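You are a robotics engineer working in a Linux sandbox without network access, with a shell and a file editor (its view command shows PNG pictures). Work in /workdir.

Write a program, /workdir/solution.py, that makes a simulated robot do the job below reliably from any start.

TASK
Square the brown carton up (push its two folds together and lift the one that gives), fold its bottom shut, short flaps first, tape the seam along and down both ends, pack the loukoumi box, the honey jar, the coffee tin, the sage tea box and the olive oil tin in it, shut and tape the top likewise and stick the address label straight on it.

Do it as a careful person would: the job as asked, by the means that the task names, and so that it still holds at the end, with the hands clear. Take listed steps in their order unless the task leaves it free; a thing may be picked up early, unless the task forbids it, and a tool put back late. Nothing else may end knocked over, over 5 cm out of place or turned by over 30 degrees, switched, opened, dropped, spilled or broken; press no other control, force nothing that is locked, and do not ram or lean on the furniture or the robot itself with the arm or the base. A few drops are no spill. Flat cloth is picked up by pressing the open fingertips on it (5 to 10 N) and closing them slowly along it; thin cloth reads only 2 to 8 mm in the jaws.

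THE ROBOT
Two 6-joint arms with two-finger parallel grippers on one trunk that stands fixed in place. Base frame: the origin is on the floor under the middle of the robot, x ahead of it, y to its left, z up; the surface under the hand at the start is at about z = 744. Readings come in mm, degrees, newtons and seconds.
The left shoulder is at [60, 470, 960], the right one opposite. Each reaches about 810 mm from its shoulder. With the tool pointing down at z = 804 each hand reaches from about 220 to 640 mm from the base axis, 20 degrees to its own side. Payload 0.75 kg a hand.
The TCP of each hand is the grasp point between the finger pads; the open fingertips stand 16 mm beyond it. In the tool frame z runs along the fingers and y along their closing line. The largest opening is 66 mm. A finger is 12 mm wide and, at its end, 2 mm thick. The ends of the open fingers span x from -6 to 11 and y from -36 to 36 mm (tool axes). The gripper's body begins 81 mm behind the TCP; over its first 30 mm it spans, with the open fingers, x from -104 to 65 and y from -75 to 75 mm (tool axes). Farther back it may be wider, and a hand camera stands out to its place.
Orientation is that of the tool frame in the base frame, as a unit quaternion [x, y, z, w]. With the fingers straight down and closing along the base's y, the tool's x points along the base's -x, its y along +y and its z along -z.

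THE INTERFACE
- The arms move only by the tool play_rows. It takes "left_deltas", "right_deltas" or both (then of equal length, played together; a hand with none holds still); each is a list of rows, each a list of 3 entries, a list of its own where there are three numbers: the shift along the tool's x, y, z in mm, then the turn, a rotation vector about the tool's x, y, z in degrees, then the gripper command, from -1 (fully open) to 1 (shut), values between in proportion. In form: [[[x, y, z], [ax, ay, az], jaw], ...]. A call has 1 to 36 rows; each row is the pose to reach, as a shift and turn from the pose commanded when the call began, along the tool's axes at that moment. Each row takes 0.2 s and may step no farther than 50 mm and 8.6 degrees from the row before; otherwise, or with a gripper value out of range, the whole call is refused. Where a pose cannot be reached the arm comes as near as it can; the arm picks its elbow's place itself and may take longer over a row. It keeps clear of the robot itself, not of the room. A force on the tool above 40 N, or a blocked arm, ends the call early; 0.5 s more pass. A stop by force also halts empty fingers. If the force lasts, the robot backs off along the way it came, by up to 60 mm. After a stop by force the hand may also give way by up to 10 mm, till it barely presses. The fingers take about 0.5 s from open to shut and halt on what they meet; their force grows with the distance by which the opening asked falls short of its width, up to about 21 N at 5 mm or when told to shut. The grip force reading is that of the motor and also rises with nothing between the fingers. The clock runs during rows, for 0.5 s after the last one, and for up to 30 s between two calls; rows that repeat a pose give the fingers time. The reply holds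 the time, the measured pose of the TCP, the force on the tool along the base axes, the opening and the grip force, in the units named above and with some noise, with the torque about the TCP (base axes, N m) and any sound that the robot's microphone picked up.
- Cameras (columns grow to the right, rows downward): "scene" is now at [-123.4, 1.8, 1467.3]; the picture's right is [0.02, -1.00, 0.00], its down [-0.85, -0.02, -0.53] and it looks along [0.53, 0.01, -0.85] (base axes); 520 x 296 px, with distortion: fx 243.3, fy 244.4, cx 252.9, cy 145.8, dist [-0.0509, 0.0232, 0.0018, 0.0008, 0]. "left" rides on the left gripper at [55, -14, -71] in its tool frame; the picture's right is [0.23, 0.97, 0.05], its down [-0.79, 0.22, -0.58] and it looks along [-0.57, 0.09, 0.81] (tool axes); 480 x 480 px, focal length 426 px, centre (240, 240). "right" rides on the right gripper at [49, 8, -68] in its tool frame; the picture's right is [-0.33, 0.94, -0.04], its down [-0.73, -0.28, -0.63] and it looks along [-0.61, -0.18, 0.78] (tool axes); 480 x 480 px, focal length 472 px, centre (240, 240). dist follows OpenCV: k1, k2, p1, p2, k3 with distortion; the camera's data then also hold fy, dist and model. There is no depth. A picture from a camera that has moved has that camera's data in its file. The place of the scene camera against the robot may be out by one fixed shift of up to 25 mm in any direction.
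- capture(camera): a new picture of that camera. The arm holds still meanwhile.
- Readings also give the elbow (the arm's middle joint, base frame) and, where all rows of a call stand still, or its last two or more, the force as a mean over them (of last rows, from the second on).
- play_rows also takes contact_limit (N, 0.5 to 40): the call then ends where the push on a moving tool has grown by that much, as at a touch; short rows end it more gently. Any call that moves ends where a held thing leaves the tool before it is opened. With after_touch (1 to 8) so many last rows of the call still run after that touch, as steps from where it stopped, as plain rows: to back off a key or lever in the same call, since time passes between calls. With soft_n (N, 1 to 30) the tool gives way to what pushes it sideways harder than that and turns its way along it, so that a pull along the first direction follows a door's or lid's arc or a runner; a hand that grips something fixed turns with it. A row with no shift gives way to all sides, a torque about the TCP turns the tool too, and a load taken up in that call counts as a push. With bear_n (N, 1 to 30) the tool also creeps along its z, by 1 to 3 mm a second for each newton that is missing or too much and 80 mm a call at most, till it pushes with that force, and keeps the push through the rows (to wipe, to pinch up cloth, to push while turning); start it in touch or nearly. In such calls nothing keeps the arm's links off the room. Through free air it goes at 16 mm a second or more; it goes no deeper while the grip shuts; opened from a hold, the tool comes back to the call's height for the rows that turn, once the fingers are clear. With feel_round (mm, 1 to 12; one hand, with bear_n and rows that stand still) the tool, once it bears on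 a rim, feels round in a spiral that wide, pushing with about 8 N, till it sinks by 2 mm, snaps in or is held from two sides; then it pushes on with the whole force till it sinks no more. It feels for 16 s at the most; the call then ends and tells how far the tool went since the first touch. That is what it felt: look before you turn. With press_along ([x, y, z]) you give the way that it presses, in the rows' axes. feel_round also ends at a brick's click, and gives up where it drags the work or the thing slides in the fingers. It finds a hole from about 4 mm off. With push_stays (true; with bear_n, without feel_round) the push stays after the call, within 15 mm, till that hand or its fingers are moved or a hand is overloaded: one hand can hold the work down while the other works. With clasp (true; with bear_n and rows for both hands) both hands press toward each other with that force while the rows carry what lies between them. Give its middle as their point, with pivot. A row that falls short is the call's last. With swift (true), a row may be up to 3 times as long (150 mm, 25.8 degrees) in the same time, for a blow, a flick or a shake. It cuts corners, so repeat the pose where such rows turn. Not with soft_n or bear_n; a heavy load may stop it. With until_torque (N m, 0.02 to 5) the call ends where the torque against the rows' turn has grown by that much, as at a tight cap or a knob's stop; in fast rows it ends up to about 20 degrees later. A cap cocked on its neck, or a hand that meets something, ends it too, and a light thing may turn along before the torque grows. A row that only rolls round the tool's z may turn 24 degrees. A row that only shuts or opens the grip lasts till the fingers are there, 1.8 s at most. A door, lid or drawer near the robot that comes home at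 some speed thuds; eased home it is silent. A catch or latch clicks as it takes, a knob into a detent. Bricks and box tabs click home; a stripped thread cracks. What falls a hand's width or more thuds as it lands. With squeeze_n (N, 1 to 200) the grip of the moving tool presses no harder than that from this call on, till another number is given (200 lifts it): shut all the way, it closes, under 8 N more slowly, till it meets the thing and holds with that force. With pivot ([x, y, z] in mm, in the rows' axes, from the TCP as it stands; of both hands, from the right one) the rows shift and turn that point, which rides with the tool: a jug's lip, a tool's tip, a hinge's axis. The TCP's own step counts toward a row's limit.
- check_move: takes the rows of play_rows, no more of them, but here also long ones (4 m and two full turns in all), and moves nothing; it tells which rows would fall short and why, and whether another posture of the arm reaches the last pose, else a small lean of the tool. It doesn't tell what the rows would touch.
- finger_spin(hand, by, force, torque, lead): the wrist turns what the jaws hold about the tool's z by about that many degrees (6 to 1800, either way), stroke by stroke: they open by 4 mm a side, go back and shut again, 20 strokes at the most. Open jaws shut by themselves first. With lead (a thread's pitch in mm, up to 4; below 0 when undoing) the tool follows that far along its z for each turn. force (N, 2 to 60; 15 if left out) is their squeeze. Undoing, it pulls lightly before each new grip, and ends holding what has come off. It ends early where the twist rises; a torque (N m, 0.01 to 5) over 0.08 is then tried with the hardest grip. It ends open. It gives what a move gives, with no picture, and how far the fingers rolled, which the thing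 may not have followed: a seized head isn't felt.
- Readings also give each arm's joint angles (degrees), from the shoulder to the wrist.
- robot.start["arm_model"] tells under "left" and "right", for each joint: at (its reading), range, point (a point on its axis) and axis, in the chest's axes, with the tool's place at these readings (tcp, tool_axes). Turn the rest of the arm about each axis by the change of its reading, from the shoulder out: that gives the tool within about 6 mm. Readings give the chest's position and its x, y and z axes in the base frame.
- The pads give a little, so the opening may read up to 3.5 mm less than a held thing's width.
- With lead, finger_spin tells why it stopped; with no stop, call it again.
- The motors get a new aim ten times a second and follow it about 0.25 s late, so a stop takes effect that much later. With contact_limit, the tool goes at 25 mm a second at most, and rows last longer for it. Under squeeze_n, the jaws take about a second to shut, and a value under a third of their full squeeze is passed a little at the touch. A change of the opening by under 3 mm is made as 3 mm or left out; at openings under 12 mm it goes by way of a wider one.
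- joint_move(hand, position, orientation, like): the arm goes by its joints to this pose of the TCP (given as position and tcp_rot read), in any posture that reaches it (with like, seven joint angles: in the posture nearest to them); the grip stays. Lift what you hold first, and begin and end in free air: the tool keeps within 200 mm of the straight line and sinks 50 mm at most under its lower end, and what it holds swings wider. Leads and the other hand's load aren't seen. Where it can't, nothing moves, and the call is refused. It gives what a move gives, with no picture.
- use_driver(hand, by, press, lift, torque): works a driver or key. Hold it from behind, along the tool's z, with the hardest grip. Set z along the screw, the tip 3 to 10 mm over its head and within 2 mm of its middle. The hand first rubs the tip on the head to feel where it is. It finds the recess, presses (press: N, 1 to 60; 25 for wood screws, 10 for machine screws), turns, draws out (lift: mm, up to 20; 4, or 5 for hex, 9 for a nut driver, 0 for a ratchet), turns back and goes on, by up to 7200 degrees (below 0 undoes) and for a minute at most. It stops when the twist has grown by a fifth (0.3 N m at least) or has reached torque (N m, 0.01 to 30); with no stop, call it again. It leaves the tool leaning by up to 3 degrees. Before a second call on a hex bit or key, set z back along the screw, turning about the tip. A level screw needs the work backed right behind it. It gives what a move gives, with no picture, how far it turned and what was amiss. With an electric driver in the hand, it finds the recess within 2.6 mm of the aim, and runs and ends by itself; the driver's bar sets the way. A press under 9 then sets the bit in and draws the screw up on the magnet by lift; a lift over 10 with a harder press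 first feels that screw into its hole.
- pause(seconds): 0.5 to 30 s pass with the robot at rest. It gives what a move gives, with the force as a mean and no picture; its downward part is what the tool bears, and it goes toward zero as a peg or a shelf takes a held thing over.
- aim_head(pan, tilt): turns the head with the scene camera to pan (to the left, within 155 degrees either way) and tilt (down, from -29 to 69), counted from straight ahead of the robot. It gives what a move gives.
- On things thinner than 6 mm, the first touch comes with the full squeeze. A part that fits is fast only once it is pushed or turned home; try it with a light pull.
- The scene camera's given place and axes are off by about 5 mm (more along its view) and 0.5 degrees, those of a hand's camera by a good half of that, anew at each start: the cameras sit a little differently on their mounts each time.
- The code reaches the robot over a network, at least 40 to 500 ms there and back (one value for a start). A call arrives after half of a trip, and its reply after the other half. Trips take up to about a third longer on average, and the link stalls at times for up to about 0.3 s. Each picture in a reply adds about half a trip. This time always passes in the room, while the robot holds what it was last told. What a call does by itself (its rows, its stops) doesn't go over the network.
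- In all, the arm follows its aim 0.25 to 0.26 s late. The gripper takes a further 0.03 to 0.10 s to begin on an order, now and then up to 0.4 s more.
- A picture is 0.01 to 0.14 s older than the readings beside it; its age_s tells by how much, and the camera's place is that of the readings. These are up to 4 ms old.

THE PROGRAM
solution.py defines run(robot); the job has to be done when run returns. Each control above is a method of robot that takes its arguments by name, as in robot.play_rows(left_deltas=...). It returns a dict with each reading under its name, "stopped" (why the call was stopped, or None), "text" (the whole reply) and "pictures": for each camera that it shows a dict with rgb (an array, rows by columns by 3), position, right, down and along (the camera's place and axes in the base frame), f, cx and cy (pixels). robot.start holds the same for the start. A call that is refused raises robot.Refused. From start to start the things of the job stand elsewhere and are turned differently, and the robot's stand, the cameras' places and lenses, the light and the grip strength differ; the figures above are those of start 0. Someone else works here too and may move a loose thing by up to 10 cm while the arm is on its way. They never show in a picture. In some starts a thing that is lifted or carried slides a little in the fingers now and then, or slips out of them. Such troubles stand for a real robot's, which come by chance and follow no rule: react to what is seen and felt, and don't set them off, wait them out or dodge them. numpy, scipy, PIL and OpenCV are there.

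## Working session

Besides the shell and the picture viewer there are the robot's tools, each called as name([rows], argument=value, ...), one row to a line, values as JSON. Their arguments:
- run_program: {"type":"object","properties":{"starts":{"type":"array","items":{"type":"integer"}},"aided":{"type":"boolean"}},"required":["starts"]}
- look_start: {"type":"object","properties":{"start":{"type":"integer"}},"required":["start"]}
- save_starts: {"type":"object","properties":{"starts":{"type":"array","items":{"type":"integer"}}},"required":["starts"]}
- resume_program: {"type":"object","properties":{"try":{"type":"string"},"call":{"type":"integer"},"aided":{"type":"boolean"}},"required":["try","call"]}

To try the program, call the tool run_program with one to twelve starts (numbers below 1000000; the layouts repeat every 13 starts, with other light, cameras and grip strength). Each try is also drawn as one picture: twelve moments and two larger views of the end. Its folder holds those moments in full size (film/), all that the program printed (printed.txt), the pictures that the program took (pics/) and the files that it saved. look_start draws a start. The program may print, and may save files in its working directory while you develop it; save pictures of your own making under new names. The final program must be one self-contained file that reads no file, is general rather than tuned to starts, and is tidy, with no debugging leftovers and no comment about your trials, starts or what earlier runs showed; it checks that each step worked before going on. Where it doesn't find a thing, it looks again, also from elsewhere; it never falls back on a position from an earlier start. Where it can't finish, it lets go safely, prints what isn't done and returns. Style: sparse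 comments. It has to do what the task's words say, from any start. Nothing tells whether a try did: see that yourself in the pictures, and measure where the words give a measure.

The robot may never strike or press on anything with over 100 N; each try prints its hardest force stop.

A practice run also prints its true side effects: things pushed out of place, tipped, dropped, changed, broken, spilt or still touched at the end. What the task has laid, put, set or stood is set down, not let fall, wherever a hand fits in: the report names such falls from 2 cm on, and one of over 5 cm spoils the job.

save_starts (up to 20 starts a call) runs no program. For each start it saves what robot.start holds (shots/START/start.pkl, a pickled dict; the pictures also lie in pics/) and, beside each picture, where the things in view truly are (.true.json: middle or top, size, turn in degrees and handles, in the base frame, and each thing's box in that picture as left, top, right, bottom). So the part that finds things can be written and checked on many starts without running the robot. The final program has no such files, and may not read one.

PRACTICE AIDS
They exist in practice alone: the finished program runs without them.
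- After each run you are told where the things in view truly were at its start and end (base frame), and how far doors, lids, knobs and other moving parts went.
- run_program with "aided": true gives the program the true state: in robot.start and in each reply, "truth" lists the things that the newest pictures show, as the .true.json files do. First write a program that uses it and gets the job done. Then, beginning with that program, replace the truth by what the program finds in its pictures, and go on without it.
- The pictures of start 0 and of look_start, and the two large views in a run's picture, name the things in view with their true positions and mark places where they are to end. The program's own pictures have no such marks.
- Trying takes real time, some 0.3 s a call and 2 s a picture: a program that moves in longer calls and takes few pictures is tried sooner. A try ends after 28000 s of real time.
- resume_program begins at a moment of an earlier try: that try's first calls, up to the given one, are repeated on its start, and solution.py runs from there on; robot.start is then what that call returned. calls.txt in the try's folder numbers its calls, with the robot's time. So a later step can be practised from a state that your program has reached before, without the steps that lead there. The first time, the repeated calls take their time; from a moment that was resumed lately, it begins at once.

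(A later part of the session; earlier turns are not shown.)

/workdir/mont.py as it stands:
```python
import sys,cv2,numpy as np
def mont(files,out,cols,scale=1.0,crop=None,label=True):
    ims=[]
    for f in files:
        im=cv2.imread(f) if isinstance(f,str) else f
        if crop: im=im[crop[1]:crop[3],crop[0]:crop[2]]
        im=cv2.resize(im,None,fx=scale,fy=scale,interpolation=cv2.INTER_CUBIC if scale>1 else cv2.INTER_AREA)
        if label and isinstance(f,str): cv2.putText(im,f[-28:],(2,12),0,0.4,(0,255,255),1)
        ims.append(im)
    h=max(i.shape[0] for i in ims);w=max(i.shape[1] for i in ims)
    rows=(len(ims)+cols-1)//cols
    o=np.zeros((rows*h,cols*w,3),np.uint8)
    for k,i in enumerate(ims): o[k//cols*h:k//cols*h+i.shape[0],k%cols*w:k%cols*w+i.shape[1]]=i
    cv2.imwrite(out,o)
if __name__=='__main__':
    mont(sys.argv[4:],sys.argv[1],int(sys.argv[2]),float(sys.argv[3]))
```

```bash
cd /workdir && cat src/fit.py; cat off.py; cat lr lg after
```

```text
# ---------------------------------------------------------------- fitting shapes to pictures

# Log red/green, log blue/green and log brightness, counted from a usual table's: means, then spreads.
PAINTS = {"table": (0, 0, -.1, .045, .05, .3), "brown": (.38, -.55, 0, .075, .14, .5),
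          "orange": (.62, -.95, .1, .09, .26, .5), "red": (1.1, -.15, -.2, .24, .2, .6),
          "pink": (.5, -.03, .3, .12, .075, .5), "gold": (.23, -.55, .4, .06, .2, .3),
          "yellow": (.27, -1.3, .3, .08, .2, .5), "green": (-.3, -.5, -.6, .15, .2, .6),
          "white": (.11, -.11, .55, .045, .06, .2), "glare": (.03, -.1, .68, .05, .09, .1),
          "maroon": (.65, -.05, -.9, .16, .11, .3), "steel": (.13, -.11, .2, .035, .075, .22)}


def tones(rgb):
    r, g, b = np.moveaxis(np.log(cv2.GaussianBlur(rgb.astype(np.float32), (0, 0), 0.6) + 25), 2, 0)
    return np.dstack([r - g, b - g, np.maximum(np.maximum(r, g), b)])


def table_tint(views, places):
    """The table's tones, and by how much they are unusual beside those of white things."""
    every = [tones(v.rgb) * v.free[..., None] for v in views]
    seen = np.vstack([pick(t, v.project(places)) for t, v in zip(every, views)])
    seen = seen[seen[:, 2] > 4.3]
    cool = seen[:, 1] - seen[:, 0]
    table = np.median(seen[cool > np.percentile(cool, 80) - 0.12], 0)
    seen = np.vstack([t[v.rgb.max(2) < 250] for t, v in zip(every, views)])
    pale = seen[(np.abs(seen[:, :2] - (0.03, -0.06)) < 0.15).all(1)] - table
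    white = pale[(pale[:, 2] > 0.1) & (pale[:, 0] - pale[:, 1] > 0.12)]
    unusual = vec(0.15, -0.18, 0) - np.median(white, 0) if len(white) > 500 else np.zeros(3)
    return table, np.float32(unusual * (0.7, 0.6, 0))


def balance(view, table, unusual):
    view.tones, view.table = tones(view.rgb) - table + unusual, unusual


def painted(view, paints):
    """For each pixel, how likely it has one of these paints."""
    def unlike(paint):
        mean, spread = np.float32(PAINTS[paint]).reshape(2, 3)
        off = view.tones - mean - (paint == "table") * view.table
        lost = cut * np.maximum(np.minimum(-off[..., 0], 0.35 - off[..., 2]), 0)
        return (((off + lost[..., None] * np.float32([1, 0, 1])) / spread) ** 2).sum(2)

    if paints not in view.maps:
        cut = view.rgb[..., 0] > 249    # over-exposed red is truly brighter
        rival = 10 if "table" in paints else np.minimum(unlike("table"), 10)
        view.maps[paints] = 0.5 + 0.5 * np.tanh((rival - np.min([unlike(p) for p in paints], 0)) / 4)
        view.maps[paints][(view.rgb.min(2) > 249) & ("glare" in paints)] = 1
    return view.maps[paints]


def pick(image, pixels):
    """The image's values at an array of pixels; zero outside."""
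    flat = np.clip(pixels, -9, 9999).reshape(-1, 1, 2).astype(np.float32)
    parts = [cv2.remap(image.astype(np.float32, copy=False), flat[k:k + 30000], None, cv2.INTER_LINEAR)
             for k in range(0, len(flat), 30000)]
    return np.concatenate(parts).reshape(*pixels.shape[:-1], *image.shape[2:])


def corners(p, R, size, sides=4):
    """The corners of a box or, with more sides, of a cylinder."""
    a = (np.arange(2 * sides) + 0.5) * 360 / sides
    ring = np.column_stack([cosd(a), sind(a)]) * (2 ** 0.5 if sides == 4 else 1.01)
    return p + (np.column_stack([ring, np.repeat([-1, 1], sides)]) * np.asarray(size) / 2) @ R.T


class Model:
    """shape(x) gives the corners of convex parts; x is expected within spread of its first value."""

    covered = False    # whether the last part is unpainted and in front of the others

    def __init__(self, shape, x, spread, *paints):
        self.shape, self.paints, self.spread = shape, paints, vec(*spread)
        self.x, self.mean = vec(*x), vec(*x)
        self.hits = self.tries = 0

    @property
    def match(self):
        return self.hits / (self.tries + 3)

    def points(self, x):
        return np.vstack(self.shape(x))


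def outline(view, parts, covered=False):
    """Places on the outline, as weights of the corners, and their outward normals."""
    mask, first, spans, pixels = np.zeros(view.free.shape, np.uint8), 0, [], view.project(np.vstack(parts))
    for part in parts:
        u = pixels[first:first + len(part)]
        if ((part - view.p) @ view.R[:, 2]).min() > 25:
            cover = covered and part is parts[-1]
            hull = cv2.convexHull(u.astype(np.float32), clockwise=cover, returnPoints=False)[:, 0]
            cv2.fillConvexPoly(mask, u[hull].round().astype(np.int32), 1 - cover)
            ends = np.r_[0, np.cumsum(np.linalg.norm(u[np.roll(hull, -1)] - u[hull], axis=1))]
            at = np.interp(np.arange(1, ends[-1], 6 if view.hand else 1.5), ends, np.arange(len(ends)))
            k = at.astype(int)
            spans += zip(first + hull[k], first + np.roll(hull, -1)[k], at - k)
        first += len(part)
    if not spans:
        return np.zeros((0, first)), np.zeros((0, 2))
    i, j, t = map(np.array, zip(*spans))
    way = pixels[j] - pixels[i]
    at, normal = pixels[i] + t[:, None] * way, way[:, ::-1] * [1, -1] / np.linalg.norm(way, axis=1, keepdims=True)
    ok = (pick(mask, at + 2 * normal) < 0.2) & (pick(view.free, at) > 0.99) & (pick(mask, at - 2 * normal) >= 0.8 * covered)
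    every = np.eye(first)
    return every[i[ok]] * (1 - t[ok, None]) + every[j[ok]] * t[ok, None], normal[ok]


def edges(view, model, reach):
    """Where the paint ends, within reach (mm) of the outline: corner weights, normals, pixels, places tried."""
    parts = model.shape(model.x)
    weights, normal = outline(view, parts, model.covered)
    if not len(normal):
        return weights, normal, normal, 0
    points = np.vstack(parts)
    at = weights @ view.project(points)
    n = int(np.clip(reach * view.focal[0] / norm(points.mean(0) - view.p), 2, 60)) + 4
    steps, rows = np.arange(-n, n + 1.0), np.arange(len(at))
    line = at[:, None] + steps[:, None] * normal[:, None]
    paint, free = pick(painted(view, model.paints), line), pick(view.free, line)
    drop = cv2.filter2D(paint, -1, np.float32([[1, 1, 1, 0, -1, -1, -1]]) / 3) * cv2.erode(free, np.ones((1, 7)))
    run = np.cumsum((paint - 0.35) * free, 1)
    beyond = (np.maximum.accumulate(run[:, ::-1], 1)[:, ::-1] - run) / n
    best = 4 + (drop * (1 - 0.4 * (steps / n) ** 2) - 2 * beyond)[:, 4:-4].argmax(1)
    near = pick(view.rgb, line[rows[:, None], best[:, None] + np.arange(-4, 5)])
    slope = np.maximum(np.einsum("nkc,nc->nk", near[:, :-2] - near[:, 2:], near[:, 1] - near[:, -2]), 0)
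    peak = 1 + slope[:, 1:-1].argmax(1)
    a, b, c = (slope[rows, peak + k] for k in (-1, 0, 1))
    offset = steps[best] + peak - 3 + np.clip((c - a) / np.maximum(4 * b - 2 * a - 2 * c, 1), -1, 1)
    ok = (drop - beyond)[rows, best] > 0.42
    return weights[ok], normal[ok], (at + offset[:, None] * normal)[ok], len(at)


def fit(models, views, reaches=(14, 10, 7, 5, 3, 3), cameras=None):
    """Fits the models' outlines; cameras, if given, is refined along with them."""
    sizes = np.cumsum([0] + [len(m.x) for m in models])
    own = sizes[-1]
    for reach in reaches:
        H = np.diag(np.r_[np.concatenate([m.spread ** -2 for m in models]), np.zeros(len(cameras.x) if cameras else 0)])
        g = np.r_[np.concatenate([(m.x - m.mean) / m.spread ** 2 for m in models]), np.zeros(len(H) - own)]
        if cameras:
            H[own:, own:], g[own:] = cameras.sure, cameras.sure @ (cameras.x - cameras.mean)
        nudged = [cameras.nudged(v) if cameras else ([], []) for v in views]
        for m, first in zip(models, sizes):
            points = m.points(m.x)
            moved = np.array([m.points(m.x + 0.01 * e) for e in np.eye(len(m.x))])
            m.hits = m.tries = 0
            for v, (columns, others) in zip(views, nudged):
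                weights, normal, seen, tries = edges(v, m, reach)
                u = v.project(points)
                r = ((weights @ u - seen) * normal).sum(1)
                rates = np.array([*v.project(moved.reshape(-1, 3)).reshape(len(m.x), -1, 2),
                                  *[o.project(points) for o in others]]) - u
                J = 100 * ((weights @ rates) * normal).sum(2)
                zoom = v.focal[0] / np.linalg.norm(weights @ points - v.p, axis=1)
                w = (0.5 if v.hand else 2) / (1 + (r / (0.5 + 0.25 * reach * zoom)) ** 2) / (1 if cameras else 1 + zoom ** 3)
                k = np.r_[first:first + len(m.x), own + np.array(columns, int)]
                H[np.ix_(k, k)] += (J * w) @ J.T
                g[k] += (J * w) @ r
                m.hits, m.tries = m.hits + (np.abs(r) < 0.7 + 1.5 * zoom).sum(), m.tries + tries
        step = -np.linalg.solve(H, g)
        for m, first in zip(models, sizes):
            m.x = m.x + step[first:first + len(m.x)]
        if cameras:
            cameras.x = cameras.x + step[own:]
            cameras.place(views)


def likely_places(model, views, xs, ys, turns):
    """Values of x, which begins with place and yaw, at which the model has more of its paint than around."""
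    shifts, shares = grid(xs, ys), []
    for turn in turns:
        parts = model.shape(model.x + turn * (np.arange(len(model.x)) == 2))
        inner = np.vstack([p.mean(0) + k * (p[::1 + len(p) // 9] - p.mean(0))
                           for p in parts for k in ((0.7,) if np.ptp(p, axis=0).max() < 350 else (0.3, 0.6, 0.8, 0.93))])
        places = (np.column_stack([shifts, np.zeros(len(shifts))])[:, None] + inner).reshape(-1, 3)
        yes, count = 0, 0.5 * len(inner)
        for v in views:
            u = v.project(places).reshape(len(shifts), -1, 2)
            yes = yes + pick(v.free * painted(v, model.paints), u).sum(1) * (1 if v.hand else 2)
            count = count + pick(0.3 + 0.7 * v.free, u).sum(1) * (1 if v.hand else 2)
        shares.append(yes / count)
    share = np.max(shares, 0).reshape(len(xs), -1).astype(np.float32)
    span = int(1.5 * np.ptp(inner[:, :2], axis=0).max() / (xs[1] - xs[0])) | 1
    merit = (share - 0.7 * cv2.morphologyEx(share, cv2.MORPH_OPEN, np.ones((span, span)))).ravel()
    while merit.max() > 0.05:
        k = merit.argmax()
        merit[np.linalg.norm(shifts - shifts[k], axis=1) < 35] = 0
        yield model.x + np.r_[shifts[k], turns[np.argmax(shares, 0)[k]], np.zeros(len(model.x) - 3)]


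def find(model, views, xs, ys, turns=(0,), spins=(0,), reaches=(26, 20, 14, 10, 7, 5, 3)):
    """Fits the model at the likeliest places, in each of the spins, till its outline is there."""
    best = copy(model)
    for _, x in zip(range(8), likely_places(model, views, xs, ys, turns)):
        for spin in spins:
            m = copy(model)
            m.x = m.mean = x + spin * (np.arange(len(x)) == 2)
            fit([m], views, reaches)
            best = max(best, m, key=lambda k: k.match - 0.002 * norm((k.x - k.mean) / k.spread) ** 2)
        if best.match > 0.55:
            break
    return best


def without(views, parts):
    """The views with these convex parts blanked out."""
    views = [copy(v) for v in views]
    for v in views:
        mask = np.zeros(v.free.shape, np.uint8)
        for part in parts:
            if ((part - v.p) @ v.R[:, 2]).min() > 10:
                cv2.fillConvexPoly(mask, cv2.convexHull(v.project(part).round().astype(np.int32)), 1)
        v.free = v.free & (cv2.dilate(mask, np.ones((3, 3))) == 0)
    return views


def grid(*axes):
    return np.array(list(product(*axes)), float)


class Cameras:
    """Both arms' trims, then the scene camera's shift and turn."""

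    def __init__(self, trims, covariance):
        self.x = self.mean = np.r_[trims.ravel(), np.zeros(6)]
        self.sure = np.diag(np.r_[np.tile(SPREAD, 2), [15.0] * 3, [0.5] * 3] ** -2)
        self.sure[:-6, :-6] = 0.7 * self.sure[:-6, :-6] + 0.3 * np.linalg.inv(covariance)

    def columns(self, hand):
        n = len(SPREAD)
        return np.arange(*{"left": (0, n), "right": (n, 2 * n), None: (2 * n, 2 * n + 6)}[hand])

    def place(self, views):
        for v in views:
            v.place(self.x[self.columns(v.hand)])

    def nudged(self, view):
        k = self.columns(view.hand)
        return k, [copy(view).place(self.x[k] + 0.01 * e) for e in np.eye(len(k))]


# Usual size and paints.
GOODS = {"loukoumi box": ((100, 52, 33), "pink"), "honey jar": ((53, 53, 64), "gold", "orange"),
         "coffee tin": ((55, 55, 72), "red", "maroon", "steel", "white", "glare"), "sage tea box": ((62, 42, 70), "yellow"),
         "olive oil tin": ((52, 34, 72), "green")}
GUN, LABEL = "red tape gun", "address label"
# In the gun's own axes: toward the nose, toward the roll's side and up, from the table under its middle.
HANDLE, ROLLER = vec(-92, -16.5, 29), vec(138, -52, 29)
GUN_PLATE = vec(*[(*at, z) for at in ((-37, -35), (-37, 22), (62, 20), (147, -47), (142, -60)) for z in (0, 4)])
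GUN_BLOCKS = [((35, 5), (112, 120, 58)), ((115, -40), (80, 55, 58)), ((-88, -16.5), (134, 26, 34))]
GUN_BALLS = [(138, -52, 15, 14), (138, -52, 43, 14), (35, 8.5, 29, 56), (95, -30, 29, 30), (-40, -16.5, 29, 18)]
USUAL_HANG = (-5, 2, 4, 0)
FRINGE = 1.7    # by which things are larger than their paint


def gun_parts(p, R):
    return [corners(p + R @ vec(35, 8.5, 29), R, (108, 108, 48), 24), corners(p + R @ vec(-90, -16.5, 29), R, (125, 20, 27))]


def hanging(across, along, swing, droop=0):
    """The gun's origin and axes in those of the tool that holds it."""
    R = expm(vec(droop, swing, 0)) @ np.column_stack([Z, Y, -X])
    return vec(across, 0, along) - R @ HANDLE, R


def thing_model(thing, slack=0.001):
    """Also has thing(x); slack is the share by which the size may differ."""
    def moved(x):
        size = x[[3, 3 if thing.round else 4, 5]]
        if thing.name not in GOODS:
            return thing.at((*x[:2], thing.p[2] + x[5] - thing.size[2]), x[2])
        return Thing(thing.name, (*x[:2], thing.p[2] + (x[5] - thing.size[2]) / 2), 0 if thing.round else x[2], size,
                     thing.toppled)

    def shape(x):
        t = moved(x)
        if t.name == GUN:
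            return gun_parts(t.p - 29 * Z, turn_z(t.yaw))
        if t.toppled and t.name in CYLINDERS:
            return [corners(t.p, turn_z(t.yaw) @ turn_y(90), t.size[::-1] - FRINGE, 20)]
        return [corners(t.p, turn_z(t.yaw), t.size - FRINGE * (t.name in GOODS), 20 if t.round else 4)]

    spread = slack * (thing.size if thing.name in GOODS else np.full(3, 60))
    paints = {GUN: ("orange", "red"), LABEL: ("white", "glare")}.get(thing.name) or GOODS[thing.name][1:]
    model = Model(shape, [*thing.p[:2], thing.yaw, *thing.size], [30, 30, 30, *spread], *paints)
    model.thing = moved
    return model


def leaflet_model(table):
    def shape(x):
        R = turn_z(x[2]) @ turn_y(29)
        return [corners(vec(*x[:2], table) + 151 * R[:, 2], R, (2, 420, 302))]

    return Model(shape, [0, 0, 0], [40, 40, 20], "white")


def carton_parts(c):
    return [corners(b.p, b.R, 2 * b.half) for b in c.boxes()]


def carton_model(c, opening, flaps=(0.1,) * 4, height=0.02):
    """Also has carton(x); opening and flaps are how far these may differ from c."""
    def carton(x):
        k = c.but({(wall, HEAD): x[5 + wall] for wall in range(4)}, x[4])
        return k.moved(k.middle + x[[0, 1, 3]], turn_z(x[2]))

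    model = Model(lambda x: carton_parts(carton(x)),
                  [0, 0, 0, 0, c.opening, *[c.flaps[wall, HEAD] for wall in range(4)]],
                  [30, 30, 15, height, opening, *flaps], "brown")
    model.carton = carton
    return model
import pickle,sys,os,glob
from sheet import rundir
from mont import mont
for f in ('kin','calib','motion','plan','carton','fit','sight','square','turn','pack','shut','tape','label','job'): exec(open(f'/workdir/src/{f}.py').read())
np.set_printoptions(precision=1,suppress=True,linewidth=190)
def views(run):
    out={}
    for d in pickle.load(open(rundir(run)+'/views.pkl','rb')):
        v=View.__new__(View);v.__dict__.update(d);out[v.n]=v
    return out
def ortho(v,o,e1,e2,r1,r2,s=3,grid=20):
    A,B=np.meshgrid(np.arange(r1[0],r1[1],1/s),np.arange(r2[1],r2[0],-1/s))
    u=v.project(o+A.reshape(-1,1)*e1+B.reshape(-1,1)*e2).astype(np.float32).reshape(*A.shape,2)
    im=cv2.remap(v.rgb[:,:,::-1],u,None,cv2.INTER_CUBIC);im=(255*(im/255.)**.7).astype(np.uint8);g=im.copy()
    for k in range(-1000,1000,grid):
        x=int((k-r1[0])*s);y=int((r2[1]-k)*s)
        cv2.line(g,(x,0),(x,9999),(0,255,0),1);cv2.line(g,(0,y),(9999,y),(0,255,0),1)
    im=cv2.addWeighted(im,.75,g,.25,0)
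    for k in range(-1000,1000,grid):
        cv2.putText(im,str(k),(int((k-r1[0])*s),10),0,.35,(0,255,255));cv2.putText(im,str(k),(0,int((r2[1]-k)*s)),0,.35,(0,255,255))
    return im
import json
def shot(st):
    S=pickle.load(open(f'/workdir/shots/{st}/start.pkl','rb'));TR={}
    for f in glob.glob(f'/workdir/shots/{st}/pics/*.true.json'):
        d=json.load(open(f))
        for t in (d if isinstance(d,list) else d['things']): TR[t['name']]=t
    return S,TR
def cal(s):
    d=pickle.load(open(f'/workdir/cal/{s}.pkl','rb'));V=[]
    for k in d['V']:
        v=View.__new__(View);v.__dict__.update(k);v.told=(v.p,v.R);v.maps={};V.append(v)
    d['V']=V;return d
def crop(v,m,size=240,reach=4,paint=False,pad=1.25):
    P=m.points(m.x);W,n=outline(v,m.shape(m.x),m.covered)
    if len(n)<8: return None
    u=W@v.project(P);c=(u.min(0)+u.max(0))/2;w=np.ptp(u,axis=0).max()*pad+10;k=size/w
    A=np.array([[k,0,size/2-k*c[0]],[0,k,size/2-k*c[1]]])
    src=(255*(v.rgb[:,:,::-1]/255.)**.75).astype(np.uint8) if not paint else np.dstack([(painted(v,m.paints)*255).astype(np.uint8)]*3)
    src=src.copy();src[~v.free]=src[~v.free]//2+np.uint8([60,0,60])
    im=cv2.warpAffine(src,A,(size,size),flags=cv2.INTER_CUBIC)
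    for p in u: cv2.circle(im,tuple((p*k+A[:,2]).round().astype(int)),1,(0,255,0),-1)
    for p in edges(v,m,reach)[2]: cv2.circle(im,tuple((p*k+A[:,2]).round().astype(int)),0,(0,0,255),-1)
    cv2.putText(im,str(getattr(v,'n',''))+(v.hand or 's')[0],(2,12),0,.45,(0,255,255));return im
class NoRobot:
    class Refused(Exception): pass
    def __init__(s,st): s.start=shot(st)[0]
def stock(s,cls=None):
    d=cal(s);V=d['V'];g=(cls or Sight)(NoRobot(s));g.table=744.;g.cameras=Cameras(d['trims'],d['cov']);return (g,V,d['TR'],*g.take_stock(V))
def job(s):
    g=Job.__new__(Job);vars(g).update(pickle.load(open(f'/workdir/cal/g{s}.pkl','rb')));return g
WHY=[]
def why(g=None):
    """explain failures of choose"""
    old=Planner.choose
    def new(s,arm,options,boxes=(),width=None,*a,**k):
        try: return old(s,arm,options,boxes,width,*a,**k)
        except Trouble as e:
            if not options: raise
            p,R=np.array([[w.p for w in o] for o in options]),np.array([[w.R for w in o] for o in options]);q=postures(arm.name,p-arm.trim[6:9],R);q=q.reshape(-1,*q.shape[2:])
            m=margin(q-arm.trim[:6]).min(-1);ok=(m>2.5)&(np.abs(q[...,4]).min(-1)>8)&(np.abs(np.diff(q,axis=1)).max((1,2),initial=0)<75)
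            if not ok.any(): qq=q[m.argmax()];mm=np.minimum(qq-LIMITS[:,0],LIMITS[:,1]-qq);WHY.append((arm.name[0],'lim',round(m.max()),*map(int,np.unravel_index(mm.argmin(),mm.shape))));raise
            best=None
            for qq in q[ok][:60]:
                worst=[]
                for i,x in enumerate(qq):
                    c,r,l=arm_balls(arm,x,arm.width if width is None else width)
                    bs=boxes[i] if len(boxes) and isinstance(boxes[0],list) else boxes
                    for n,b in [('platform',PLATFORM)]+[(n,b) for n,v in s.room.items() for b in v]+list(enumerate(bs)):
                        d=np.where(l>b.touch,distance(c,[b])-r,999);worst.append((round(d.min()),i,str(n),int(d.argmin())))
                    d=np.where(l>30,c[:,2]-r-s.table,999);worst.append((round(d.min()),i,'table',int(d.argmin())))
                best=max(best or min(worst),min(worst))
            WHY.append((arm.name[0],best[2][:4],best[0],best[1],best[3]));raise
    Planner.choose=new
DEV={}
_d=open('/workdir/src/dev.py').read()
exec(_d[_d.index('def ff('):_d.index('_call, _look')]+_d[_d.index('NAMES ='):_d.index('_fit = fit')])

def tr(f):
    WHY.clear()
    try: f();return 'ok'
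    except Trouble as e: return ' / '.join(ff2(max([w for w in WHY if w[0]==h],key=lambda w:w[2])) for h in 'lr' if any(w[0]==h for w in WHY)) or str(e)
def ff2(w): return ' '.join(map(str,w))
def state(d,n=None):
    d=f'/tmp/dry{d}' if isinstance(d,int) else rundir(d);S=pickle.load(open(d+'/states.pkl','rb'));g=Job.__new__(Job);v,DEV['off']=pickle.loads(S[max(S) if n is None else n]);vars(g).update(v);return g
def seen(run,n=10**6):
    S=[s for s in pickle.load(open(rundir(run)+'/seen.pkl','rb')) if s[1]<n][-1]
    g=Job.__new__(Job);d,DEV['off']=pickle.loads(S[2]);vars(g).update(d);return g
Job.debug=Job.spy=lambda *a:None
#!/bin/bash
# lr RUN FROM TO : compact log of a call range
/workdir/lg $1 | awk -v a=$2 -v b=$3 '{n=($1=="==")?$2:$1; if (n ~ /^[0-9]+$/) c=n+0} c>=a && c<=b' | grep -v -e ' pic ' -e PRINT | sed -E "s/ q \[[^]]*\]/${Q:+&}/; s/( e \[[^]]*\]) \[[^]]*\]/\1/; s/ \(the readings.*//; s/the force on the tool passed its limit//" | cut -c1-${4:-150}
#!/bin/bash
cd /workdir; d=$(python3 -c "from sheet import rundir;print(rundir('${1:-last}'))"); sed -E 's/\. /  /g; s/\.\]/]/g; s/ +/ /g; s/\[ /[/g' $d/log.txt
#!/bin/bash
cd /workdir; date; r=${1:-$(ls -d runs/*_start* | tail -1 | cut -c6-8)}; echo $r; ./sm $r 130 16; for d in runs/${r}_*; do grep '^   in' $d/log.txt | tail -1; done
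```

```bash
cd /workdir && ./lr 114:178 548 600 200
```

```text
 spy 548 (397 -151 783) y-91 t0 o90 H[90 90 90 90] tips -82 -52 33 | 66 -59 -8 F 1 0 16 | 4 6 11
549 l p [427 -53 952] e [2 -1.3 1.7] F [2 -3 -5] w 0.0
549 r p [383 -245 952] e [1.1 0.1 -0.3] F [0 1 -6] w 66.0
 C 552 (396 -151 783) y-91 t0 o90 H[46 78 54 80] 0.92/583 err (-1 0 0) y-0.3 o-0 H[0 -9 3 -8]
== 552 lay_strip 143s
 T 553 red tape gun 436 -572 762 0.88/98 err 2 5 3 tilt 0
 chose r 6 of 75 score -4.5 gap 40.5 tilt 38 toward 54 [-49 22 110 41 65 -127]
554 r p [409 -636 854] e [0.7 1 0.3] F [-8 5 0] w 66.0
555 r p [401 -649 850] e [0.3 1.3 0.1] F [-7 5 1] w 66.0
 conf 556 2 0 0 0.46/136 true -2 -5 -3
557 r p [402 -650 805] e [-1.7 0.9 -0 ] F [1 -1 3] w 66.0
558 r p [401 -649 763] e [-2.5 1.6 -2.1] F [-5 4 5] w 66.0
559 r p [402 -650 763] e [-1.7 0.9 -2.3] F [-2 0 3] w 21.9
560 r p [400 -651 921] e [-0.7 -1.2 0 ] F [1 -2 -11] w 21.7
561 r p [400 -651 1014] e [-0.5 -1.1 2.9] F [-6 2 -10] w 21.7
563 TROUBLE see_gun the tape gun is not in the hand as expected
 G 563 -17 -36 234 0.12/217 true -102 -36 203
== 563 let_go 166s
564 l p [427 -53 953] e [2.3 -1.5 3.4] F [1 -0 -5] w 12.0
565 r p [405 -647 930] e [1.2 -1.2 5.3] F [0 -3 4] w 21.9
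566 r p [400 -652 767] e [-0.7 -1.7 0 ] F [-0 -1 2] w 21.8
567 r p [399 -651 765] e [-1.4 -0.3 -1.7] F [2 -2 2] w 66.0
568 r p [403 -649 866] e [1.9 1.2 0.5] F [1 0 -5] w 66.0
 T 569 red tape gun 436 -572 762 0.83/114 err 4 6 3 tilt 0
570 r p [402 -649 866] e [1.7 1.3 0.5] F [0 1 -6] w 66.0
 chose l 0 of 1 score -0.6 gap 165.7 tilt 0 toward -180 [-2 -16 111 0 86 -2]
571 l p [329 481 1039] e [-1.1 0.8 -0.5] F [7 -0 3] w 66.0
 chose r 0 of 1 score -1.1 gap 169.7 tilt 0 toward -180 [-1 -17 112 0 85 -1]
572 r p [329 -480 1042] e [-1.1 -0.4 1.6] F [7 -1 2] w 66.0
 chose l 10 of 270 score -3.4 gap 38.5 tilt 77 toward -60 [55 2 120 -14 -20 -168]
573 l p [451 229 1016] e [0.9 1.9 -4.2] F [0 0 3] w 66.0
574 l p [343 39 1050] e [-0.8 1.4 -4.1] F [1 -0 4] w 66.0
 chose r 13 of 270 score -0.8 gap 37.5 tilt 6 toward 77 [23 -12 105 5 84 -72]
576 r p [338 -339 1054] e [0.9 0.5 -2 ] F [-6 -4 -4] w 66.0
 chose l 0 of 1 score -1.7 gap 165.7 tilt 0 toward -180 [-2 -16 111 0 86 -2]
578 l p [435 360 1015] e [0.4 -0.1 0.6] F [2 0 -6] w 66.0
579 l p [332 480 1040] e [1.7 -0.5 0.3] F [2 0 -3] w 66.0
 chose r 0 of 1 score -0.7 gap 34.5 tilt 0 toward -180 [-1 -17 112 0 85 -1]
580 r p [329 -481 1039] e [-0.8 -0.9 -1.2] F [8 1 3] w 66.0
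 C 581 (397 -151 783) y-91 t0 o90 H[45 79 49 81] 0.93/837 0.93/850 err (0 0 -1) y-0.1 o0 H[-1 -8 -2 nan]
== 581 lay_strip 213s
 T 582 red tape gun 436 -572 762 0.85/114 err 4 6 3 tilt 0
 chose r 6 of 75 score -3.6 gap 40.5 tilt 38 toward 54 [-49 22 110 41 65 -127]
583 r p [398 -648 847] e [-2.3 2.3 -2.6] F [-5 4 4] w 66.0
 conf 584 1 -1 0 0.45/138 true -4 -6 -3
585 r p [403 -653 807] e [1.4 -1.7 1.8] F [1 -1 4] w 66.0
586 r p [401 -650 765] e [-1.2 1.7 0.2] F [-4 2 3] w 66.0
587 r p [401 -651 765] e [-0.6 0.7 -0.4] F [-4 4 4] w 21.7
588 r p [399 -652 919] e [-1.3 -2.2 -1.7] F [-0 0 -11] w 21.7
589 r p [403 -651 1012] e [2.1 -1.1 1.3] F [-6 2 -9] w 21.7
591 TROUBLE see_gun the tape gun is not in the hand as expected
 G 591 -21 -36 232 0.11/224 true -103 -37 201
== 591 let_go 234s
592 l p [331 480 1041] e [1.1 -0.2 1 ] F [5 -0 -3] w 66.0
593 r p [403 -647 926] e [-0.3 -1.2 1 ] F [1 -1 0] w 21.7
594 r p [401 -651 767] e [0.3 -1.2 0.3] F [2 -2 2] w 21.8
595 r p [401 -650 766] e [0.4 -0.3 -0.9] F [1 -2 3] w 65.9
596 r p [401 -650 865] e [0.6 0.3 -0.6] F [1 -0 -6] w 65.9
 T 597 red tape gun 436 -572 762 0.83/113 err 4 7 3 tilt 0
598 r p [401 -650 865] e [0.6 0.3 -0.5] F [1 -2 -6] w 65.9
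 chose r 0 of 1 score -1.2 gap 169.7 tilt 0 toward -180 [-1 -17 112 0 85 -1]
599 r p [332 -480 1042] e [1.8 -0.1 2 ] F [7 -0 3] w 65.9
 chose l 10 of 270 score -8.8 gap 38.5 tilt 77 toward -60 [55 2 120 -15 -20 -168]
600 l p [453 227 1018] e [1.9 -0.8 -2.5] F [1 -1 4] w 66.0
```

```bash
cd /workdir && cat pick.py; python3 pick.py 114:178 3 0.9 556 562 563; ./lg 114:178 | grep -E "^ G |TROUBLE|conf|of 75"; echo; for s in 171 176 178 180 182 183 184 185; do echo == $s; ./lg 112:$s | grep -E "^ G |of 75" | cut -c1-80; done
```

```text
#!/usr/bin/env python3
"""pick.py RUN cols scale n1 n2 ... : chosen pictures"""
import sys,cv2,numpy as np,pickle,os
from mont import mont
from sheet import rundir
V=pickle.load(open(rundir(sys.argv[1])+'/views.pkl','rb'));ims=[]
for n in map(int,sys.argv[4:]):
    v=V[n] if n<0 else min(V,key=lambda v:abs(v['n']-n));im=v['rgb'][:,:,::-1];c=v['hand'] or 'scene'
    if v['hand']: im=np.rot90(im,int(np.round(np.degrees(np.arctan2(v['R'][2,0],-v['R'][2,1]))/90))).copy()
    else:
        q=(np.array([400,-150,850])-v['p'])@v['R'];u=q[:2]/q[2]*v['focal']+v['centre'];w=int(v['focal'][0]*float(os.environ.get('Z',0.75)))
        im=cv2.resize(cv2.getRectSubPix(im.copy(),(w,w),tuple(u)),(480,480),interpolation=cv2.INTER_CUBIC)
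    im=(255*(im/255.)**0.75).astype(np.uint8);cv2.putText(im,str(v['n'])+c[0],(3,26),0,1,(0,255,255),2);ims.append(im)
mont(ims,'/workdir/v/a.png',int(sys.argv[2]),float(sys.argv[3]))
 chose r 6 of 75 score -4.5 gap 40.5 tilt 38 toward 54 [-49 22 110 41 65 -127]
 conf 556 2 0 0 0.46/136 true -2 -5 -3
563 TROUBLE see_gun the tape gun is not in the hand as expected
 G 563 -17 -36 234 0.12/217 true -102 -36 203
 chose r 6 of 75 score -3.6 gap 40.5 tilt 38 toward 54 [-49 22 110 41 65 -127]
 conf 584 1 -1 0 0.45/138 true -4 -6 -3
591 TROUBLE see_gun the tape gun is not in the hand as expected
 G 591 -21 -36 232 0.11/224 true -103 -37 201
 chose r 3 of 75 score -3.6 gap 35.7 tilt 43 toward 54 [-51 24 110 44 68 -131]
 conf 611 0 -3 0 0.41/128 true -4 -7 -3
 G 618 20 -36 230 0.58/197 true 21 -36 233
 G 626 19 -36 229 0.65/200 true 21 -37 230

== 171
 chose r 21 of 75 score -5.2 gap 40.5 tilt 38 toward 16 [-23 21 107 49 31 -78]
 G 160 19 -36 229 0.78/172 true 15 -35 232
 G 168 14 -36 228 0.71/191 true 13 -36 231
 chose r 21 of 75 score -4.6 gap 40.5 tilt 38 toward 16 [-23 21 107 49 31 -78]
 G 236 18 -36 229 0.73/173 true 13 -36 232
 G 245 13 -36 228 0.65/195 true 12 -36 231
 chose r 21 of 75 score -5.3 gap 40.5 tilt 38 toward 16 [-23 21 107 49 31 -78]
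 G 501 16 -36 229 0.76/171 true 12 -36 232
 G 509 12 -36 229 0.69/185 true 9 -35 232
 chose r 21 of 75 score -4.6 gap 40.5 tilt 38 toward 16 [-23 21 107 49 31 -78]
 G 596 21 -36 230 0.82/171 true 17 -36 233
 G 604 20 -36 229 0.75/186 true 17 -35 232
== 176
 chose r 9 of 75 score -5.2 gap 28.4 tilt 31 toward 29 [-63 4 131 40 54 -119]
 G 158 -22 -36 226 0.51/187 true -35 -36 224
 G 167 -37 -36 221 0.69/173 true -38 -36 223
 chose r 9 of 75 score -4.2 gap 28.4 tilt 31 toward 29 [-63 4 131 40 54 -119]
 G 235 -22 -36 226 0.50/192 true -35 -36 225
 G 244 -35 -36 222 0.67/177 true -36 -36 224
 chose r 9 of 75 score -5.4 gap 28.4 tilt 31 toward 29 [-63 4 131 40 54 -119]
 G 484 -21 -36 225 0.50/193 true -36 -37 223
 G 492 -30 -36 228 0.73/183 true -32 -35 230
 chose r 9 of 75 score -4.4 gap 28.4 tilt 31 toward 29 [-63 4 131 40 54 -119]
 G 569 -14 -36 226 0.53/195 true -26 -36 225
 G 577 -25 -36 226 0.63/179 true -24 -35 227
== 178
 chose r 6 of 75 score -4.3 gap 40.5 tilt 38 toward 54 [-49 22 110 41 65 -127]
 G 231 15 -36 229 0.52/194 true 14 -37 233
 G 239 15 -36 229 0.73/198 true 15 -38 229
 chose r 3 of 75 score -3.0 gap 35.7 tilt 43 toward 54 [-51 24 110 44 68 -131]
 G 308 17 -36 228 0.53/189 true 16 -36 232
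 G 316 18 -36 228 0.83/199 true 19 -37 228
== 180
 chose r 11 of 75 score -8.7 gap 46.1 tilt 31 toward -20 [11 16 114 -35 27 59]
 G 153 29 -36 229 0.64/151 true 29 -35 230
 G 161 35 -36 226 0.51/172 true 30 -37 229
 chose r 11 of 75 score -9.6 gap 46.1 tilt 31 toward -19 [10 18 110 -33 28 55]
 chose r 6 of 75 score -6.3 gap 40.5 tilt 38 toward -16 [9 14 121 -56 18 75]
 G 269 28 -36 231 0.73/163 true 30 -35 231
 G 277 35 -36 228 0.58/177 true 33 -37 232
 chose r 6 of 75 score -6.4 gap 40.5 tilt 38 toward -16 [9 14 121 -56 18 75]
 G 523 28 -36 233 0.67/162 true 31 -36 233
 G 531 36 -36 230 0.61/172 true 33 -37 233
 chose r 6 of 75 score -7.2 gap 40.5 tilt 38 toward -16 [9 14 121 -56 18 75]
 G 605 28 -36 229 0.65/159 true 28 -35 230
 G 613 34 -36 226 0.58/176 true 28 -36 229
== 182
 chose r 21 of 75 score -5.3 gap 40.5 tilt 38 toward 40 [-35 34 84 43 59 -97]
 G 145 11 -36 233 0.57/124 true 6 -37 231
 G 153 7 -36 231 0.51/149 true 6 -33 231
 chose r 18 of 75 score -3.8 gap 35.7 tilt 43 toward 40 [-37 35 86 50 60 -103]
 G 228 13 -36 234 0.57/126 true 6 -37 231
 G 237 10 -36 230 0.59/142 true 4 -34 232
 chose r 21 of 75 score -4.2 gap 40.5 tilt 38 toward 41 [-36 36 81 43 61 -97]
 G 478 10 -36 234 0.55/134 true 4 -38 231
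 G 486 3 -36 229 0.54/133 true 3 -34 232
 chose r 18 of 75 score -3.8 gap 35.7 tilt 43 toward 41 [-38 36 83 49 62 -103]
 G 560 10 -36 235 0.57/132 true 4 -37 232
 G 568 9 -36 231 0.56/132 true 5 -35 233
== 183
 chose r 3 of 75 score -6.3 gap 35.7 tilt 43 toward -32 [14 -1 149 -90 29 128]
 G 159 -11 -36 233 0.85/174 true -10 -34 233
 G 167 -5 -36 228 0.56/208 true -10 -37 232
 chose r 12 of 75 score -7.5 gap 50.6 tilt 25 toward -32 [4 -1 137 -33 27 63]
 G 236 -23 -36 226 0.83/171 true -22 -34 227
 G 244 -19 -36 222 0.74/196 true -24 -37 225
 chose r 9 of 75 score -6.6 gap 46.1 tilt 31 toward -32 [7 -2 142 -52 24 84]
 G 516 -11 -36 232 0.84/175 true -12 -34 232
 G 524 -5 -36 228 0.68/199 true -13 -37 230
 chose r 12 of 75 score -7.4 gap 50.6 tilt 25 toward -32 [4 -1 137 -33 27 63]
 G 599 -27 -36 222 0.82/167 true -31 -35 224
 G 607 -24 -36 220 0.71/189 true -29 -37 222
== 184
 chose r 21 of 75 score -5.3 gap 40.5 tilt 38 toward 16 [-23 21 107 49 31 -78]
 G 160 25 -36 230 0.73/179 true 24 -37 232
 G 168 24 -36 229 0.76/207 true 22 -36 231
 chose r 21 of 75 score -4.6 gap 40.5 tilt 38 toward 16 [-23 21 107 49 31 -78]
 G 242 33 -36 231 0.80/185 true 30 -37 234
 G 251 32 -36 231 0.85/214 true 30 -36 233
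 chose r 21 of 75 score -5.3 gap 40.5 tilt 38 toward 16 [-23 21 107 49 31 -78]
 G 568 22 -36 233 0.84/182 true 19 -37 236
 G 576 24 -36 232 0.68/194 true 20 -36 234
 chose r 21 of 75 score -4.6 gap 40.5 tilt 38 toward 16 [-23 21 107 49 31 -78]
 G 662 26 -36 232 0.81/186 true 23 -37 234
 G 670 25 -36 232 0.80/197 true 24 -36 233
== 185
 chose r 6 of 75 score -4.4 gap 40.5 tilt 38 toward 40 [-52 10 126 47 57 -123]
 chose r 6 of 75 score -3.6 gap 40.5 tilt 38 toward 43 [-55 14 119 43 62 -125]
 G 195 29 -36 229 0.45/122 true 24 -35 229
 G 203 29 -36 234 0.60/166 true 26 -33 238
 chose r 3 of 75 score -3.1 gap 35.7 tilt 43 toward 43 [-58 16 119 47 65 -130]
 G 271 26 -36 229 0.42/124 true 23 -35 230
 G 279 24 -36 229 0.59/164 true 24 -33 233
 chose r 6 of 75 score -4.5 gap 40.5 tilt 38 toward 43 [-55 14 119 43 62 -125]
 G 511 27 -36 229 0.40/112 true 22 -35 230
 G 519 28 -36 236 0.61/146 true 28 -33 240
 chose r 3 of 75 score -3.2 gap 35.7 tilt 43 toward 43 [-58 16 119 47 65 -130]
 G 595 35 -36 228 0.53/136 true 26 -34 231
 G 603 27 -36 230 0.59/147 true 30 -33 233
```

View /workdir/v/a.png

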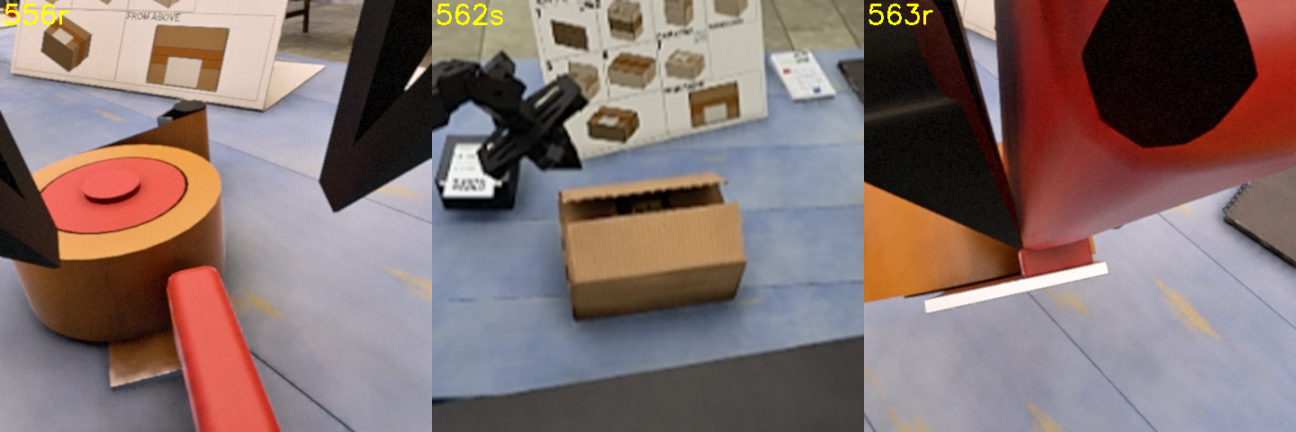

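```bash
cd /workdir && Q=1 ./lr 112:178 222 232 200; Q=1 ./lr 114:178 554 563 200;  Q=1 ./lr 114:178 608 619 200; diff src/tape.py src_110/tape.py
```

```text
 T 222 red tape gun 436 -572 762 0.83/112 err 0 0 3 tilt 0
 chose r 6 of 75 score -4.3 gap 40.5 tilt 38 toward 54 [-49 22 110 41 65 -127]
223 r p [403 -651 853] e [2 -0.3 2.7] q [-38 18 113 24 54 -113] F [4 -3 1] w 66.0
 conf 224 1 1 0 0.45/132 true 0 0 -3
225 r p [402 -647 804] e [-0.3 2.4 -1 ] q [-37 25 114 27 48 -118] F [1 -2 5] w 66.0
226 r p [401 -647 765] e [-0.9 2.5 -0.1] q [-37 31 114 30 44 -123] F [-1 2 4] w 66.0
227 r p [401 -647 765] e [-0.7 2 -0.4] q [-37 31 114 30 44 -123] F [-6 4 3] w 21.9
228 r p [401 -650 918] e [-0.1 0.4 -3.5] q [-46 17 109 38 74 -123] F [1 -0 -11] w 21.9
229 r p [403 -649 1010] e [2.4 1.3 -0.7] q [-25 5 94 -7 81 -81] F [-2 1 -9] w 21.7
 G 231 15 -36 229 0.52/194 true 14 -37 233
 chose l 0 of 18 score -1.3 gap 16.9 tilt 45 toward -94 [49 41 64 42 49 -66]
232 l p [402 -66 1008] e [4.6 3 0.2] q [48 38 53 36 61 -52] F [-11 12 -3] w 66.0
554 r p [409 -636 854] e [0.7 1 0.3] q [-35 18 113 24 55 -106] F [-8 5 0] w 66.0
555 r p [401 -649 850] e [0.3 1.3 0.1] q [-37 19 113 23 55 -113] F [-7 5 1] w 66.0
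 conf 556 2 0 0 0.46/136 true -2 -5 -3
557 r p [402 -650 805] e [-1.7 0.9 -0 ] q [-38 25 113 26 49 -118] F [1 -1 3] w 66.0
558 r p [401 -649 763] e [-2.5 1.6 -2.1] q [-38 31 113 29 44 -123] F [-5 4 5] w 66.0
559 r p [402 -650 763] e [-1.7 0.9 -2.3] q [-38 31 113 29 44 -123] F [-2 0 3] w 21.9
560 r p [400 -651 921] e [-0.7 -1.2 0 ] q [-46 16 108 38 74 -123] F [1 -2 -11] w 21.7
561 r p [400 -651 1014] e [-0.5 -1.1 2.9] q [-25 5 94 -7 81 -81] F [-6 2 -10] w 21.7
563 TROUBLE see_gun the tape gun is not in the hand as expected
 G 563 -17 -36 234 0.12/217 true -102 -36 203
== 563 let_go 166s
 C 608 (397 -151 783) y-91 t0 o90 H[46 79 50 81] 0.92/833 0.91/839 err (0 0 -1) y-0.1 o0 H[0 -8 -2 nan]
== 608 lay_strip 276s
 T 609 red tape gun 436 -572 762 0.87/113 err 4 7 3 tilt 0
 chose r 3 of 75 score -3.6 gap 35.7 tilt 43 toward 54 [-51 24 110 44 68 -131]
610 r p [397 -652 851] e [-0.9 1 1.4] q [-43 21 113 33 60 -124] F [-5 5 3] w 65.9
 conf 611 0 -3 0 0.41/128 true -4 -7 -3
612 r p [400 -658 804] e [0.2 -0.9 -0.2] q [-43 29 112 36 56 -130] F [-5 6 2] w 65.9
613 r p [398 -657 763] e [-1.8 -0.2 -1.2] q [-43 35 111 38 52 -134] F [-6 4 4] w 65.9
614 r p [398 -657 763] e [-1.6 -0.4 -1.3] q [-43 35 111 38 52 -134] F [-5 5 3] w 21.7
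615 r p [399 -653 920] e [0.9 0.8 -0.7] q [-46 17 109 38 74 -124] F [1 -0 -11] w 21.9
616 r p [401 -653 1011] e [2.3 0 0.6] q [-26 5 94 -7 81 -82] F [-2 1 -9] w 21.7
 G 618 20 -36 230 0.58/197 true 21 -36 233
 chose l 0 of 18 score -1.6 gap 22.7 tilt 45 toward -91 [48 43 76 53 37 -79]
619 l p [397 -51 931] e [-1.1 -1.4 1.6] q [48 37 71 43 47 -62] F [-7 8 1] w 66.0
19c19,20
<         home, lying = self.see_thing(GUN), self.room.pop(GUN)
---
>         self.see_thing(GUN)
>         lying = self.room.pop(GUN)
21,22c22,23
<         options = [self.gun_path(*kind) for kind in kinds]
<         self.gun_ways, q = self.choose(arm, options, self.carton.boxes(), 66, np.abs(kinds - [0, 30, 0]) @ [0.02, 0.07, 0.15])
---
>         self.gun_ways, q = self.choose(arm, [self.gun_path(*kind) for kind in kinds], self.carton.boxes(), 66,
>                                        np.abs(kinds - [0, 30, 0]) @ [0.02, 0.07, 0.15])
24,27c25,27
<         self.confirm(arm, home, 16)
<         ways, self.things[GUN] = self.gun_path(*kinds[options.index(self.gun_ways)]), home
<         self.move(arm, ways[1], step=12, free=True)
<         self.move(arm, ways[2], step=10)
---
>         self.check_thing(GUN)
>         self.move(arm, self.gun_ways[1], step=12, free=True)
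>         self.move(arm, self.gun_ways[2], step=10)
30c30
<         self.move(arm, ways[3], self.gun_ways[4], step=8)
---
>         self.move(arm, *self.gun_ways[3:5], step=8)
96,99d95
<         leans = vec(88, 85, 82, 79)
<         options = [[way(128, -1, 52), way(134, -26, lean), way(120, -60, lean)] for lean in leans]
<         ways, _ = self.choose(arm, options, costs=88 - leans, mate=False, here=True)
<         lean, level, wall = leans[options.index(ways)], 0, 134
100a97
>         level = 0
104a102,105
>         leans = vec(88, 85, 82, 79)
>         options = [[way(128, -1, 52), way(120, -26, lean), way(120, -60, lean)] for lean in leans]
>         ways, _ = self.choose(arm, options, costs=88 - leans, mate=False, here=True)
>         lean, wall = leans[options.index(ways)], 134
```

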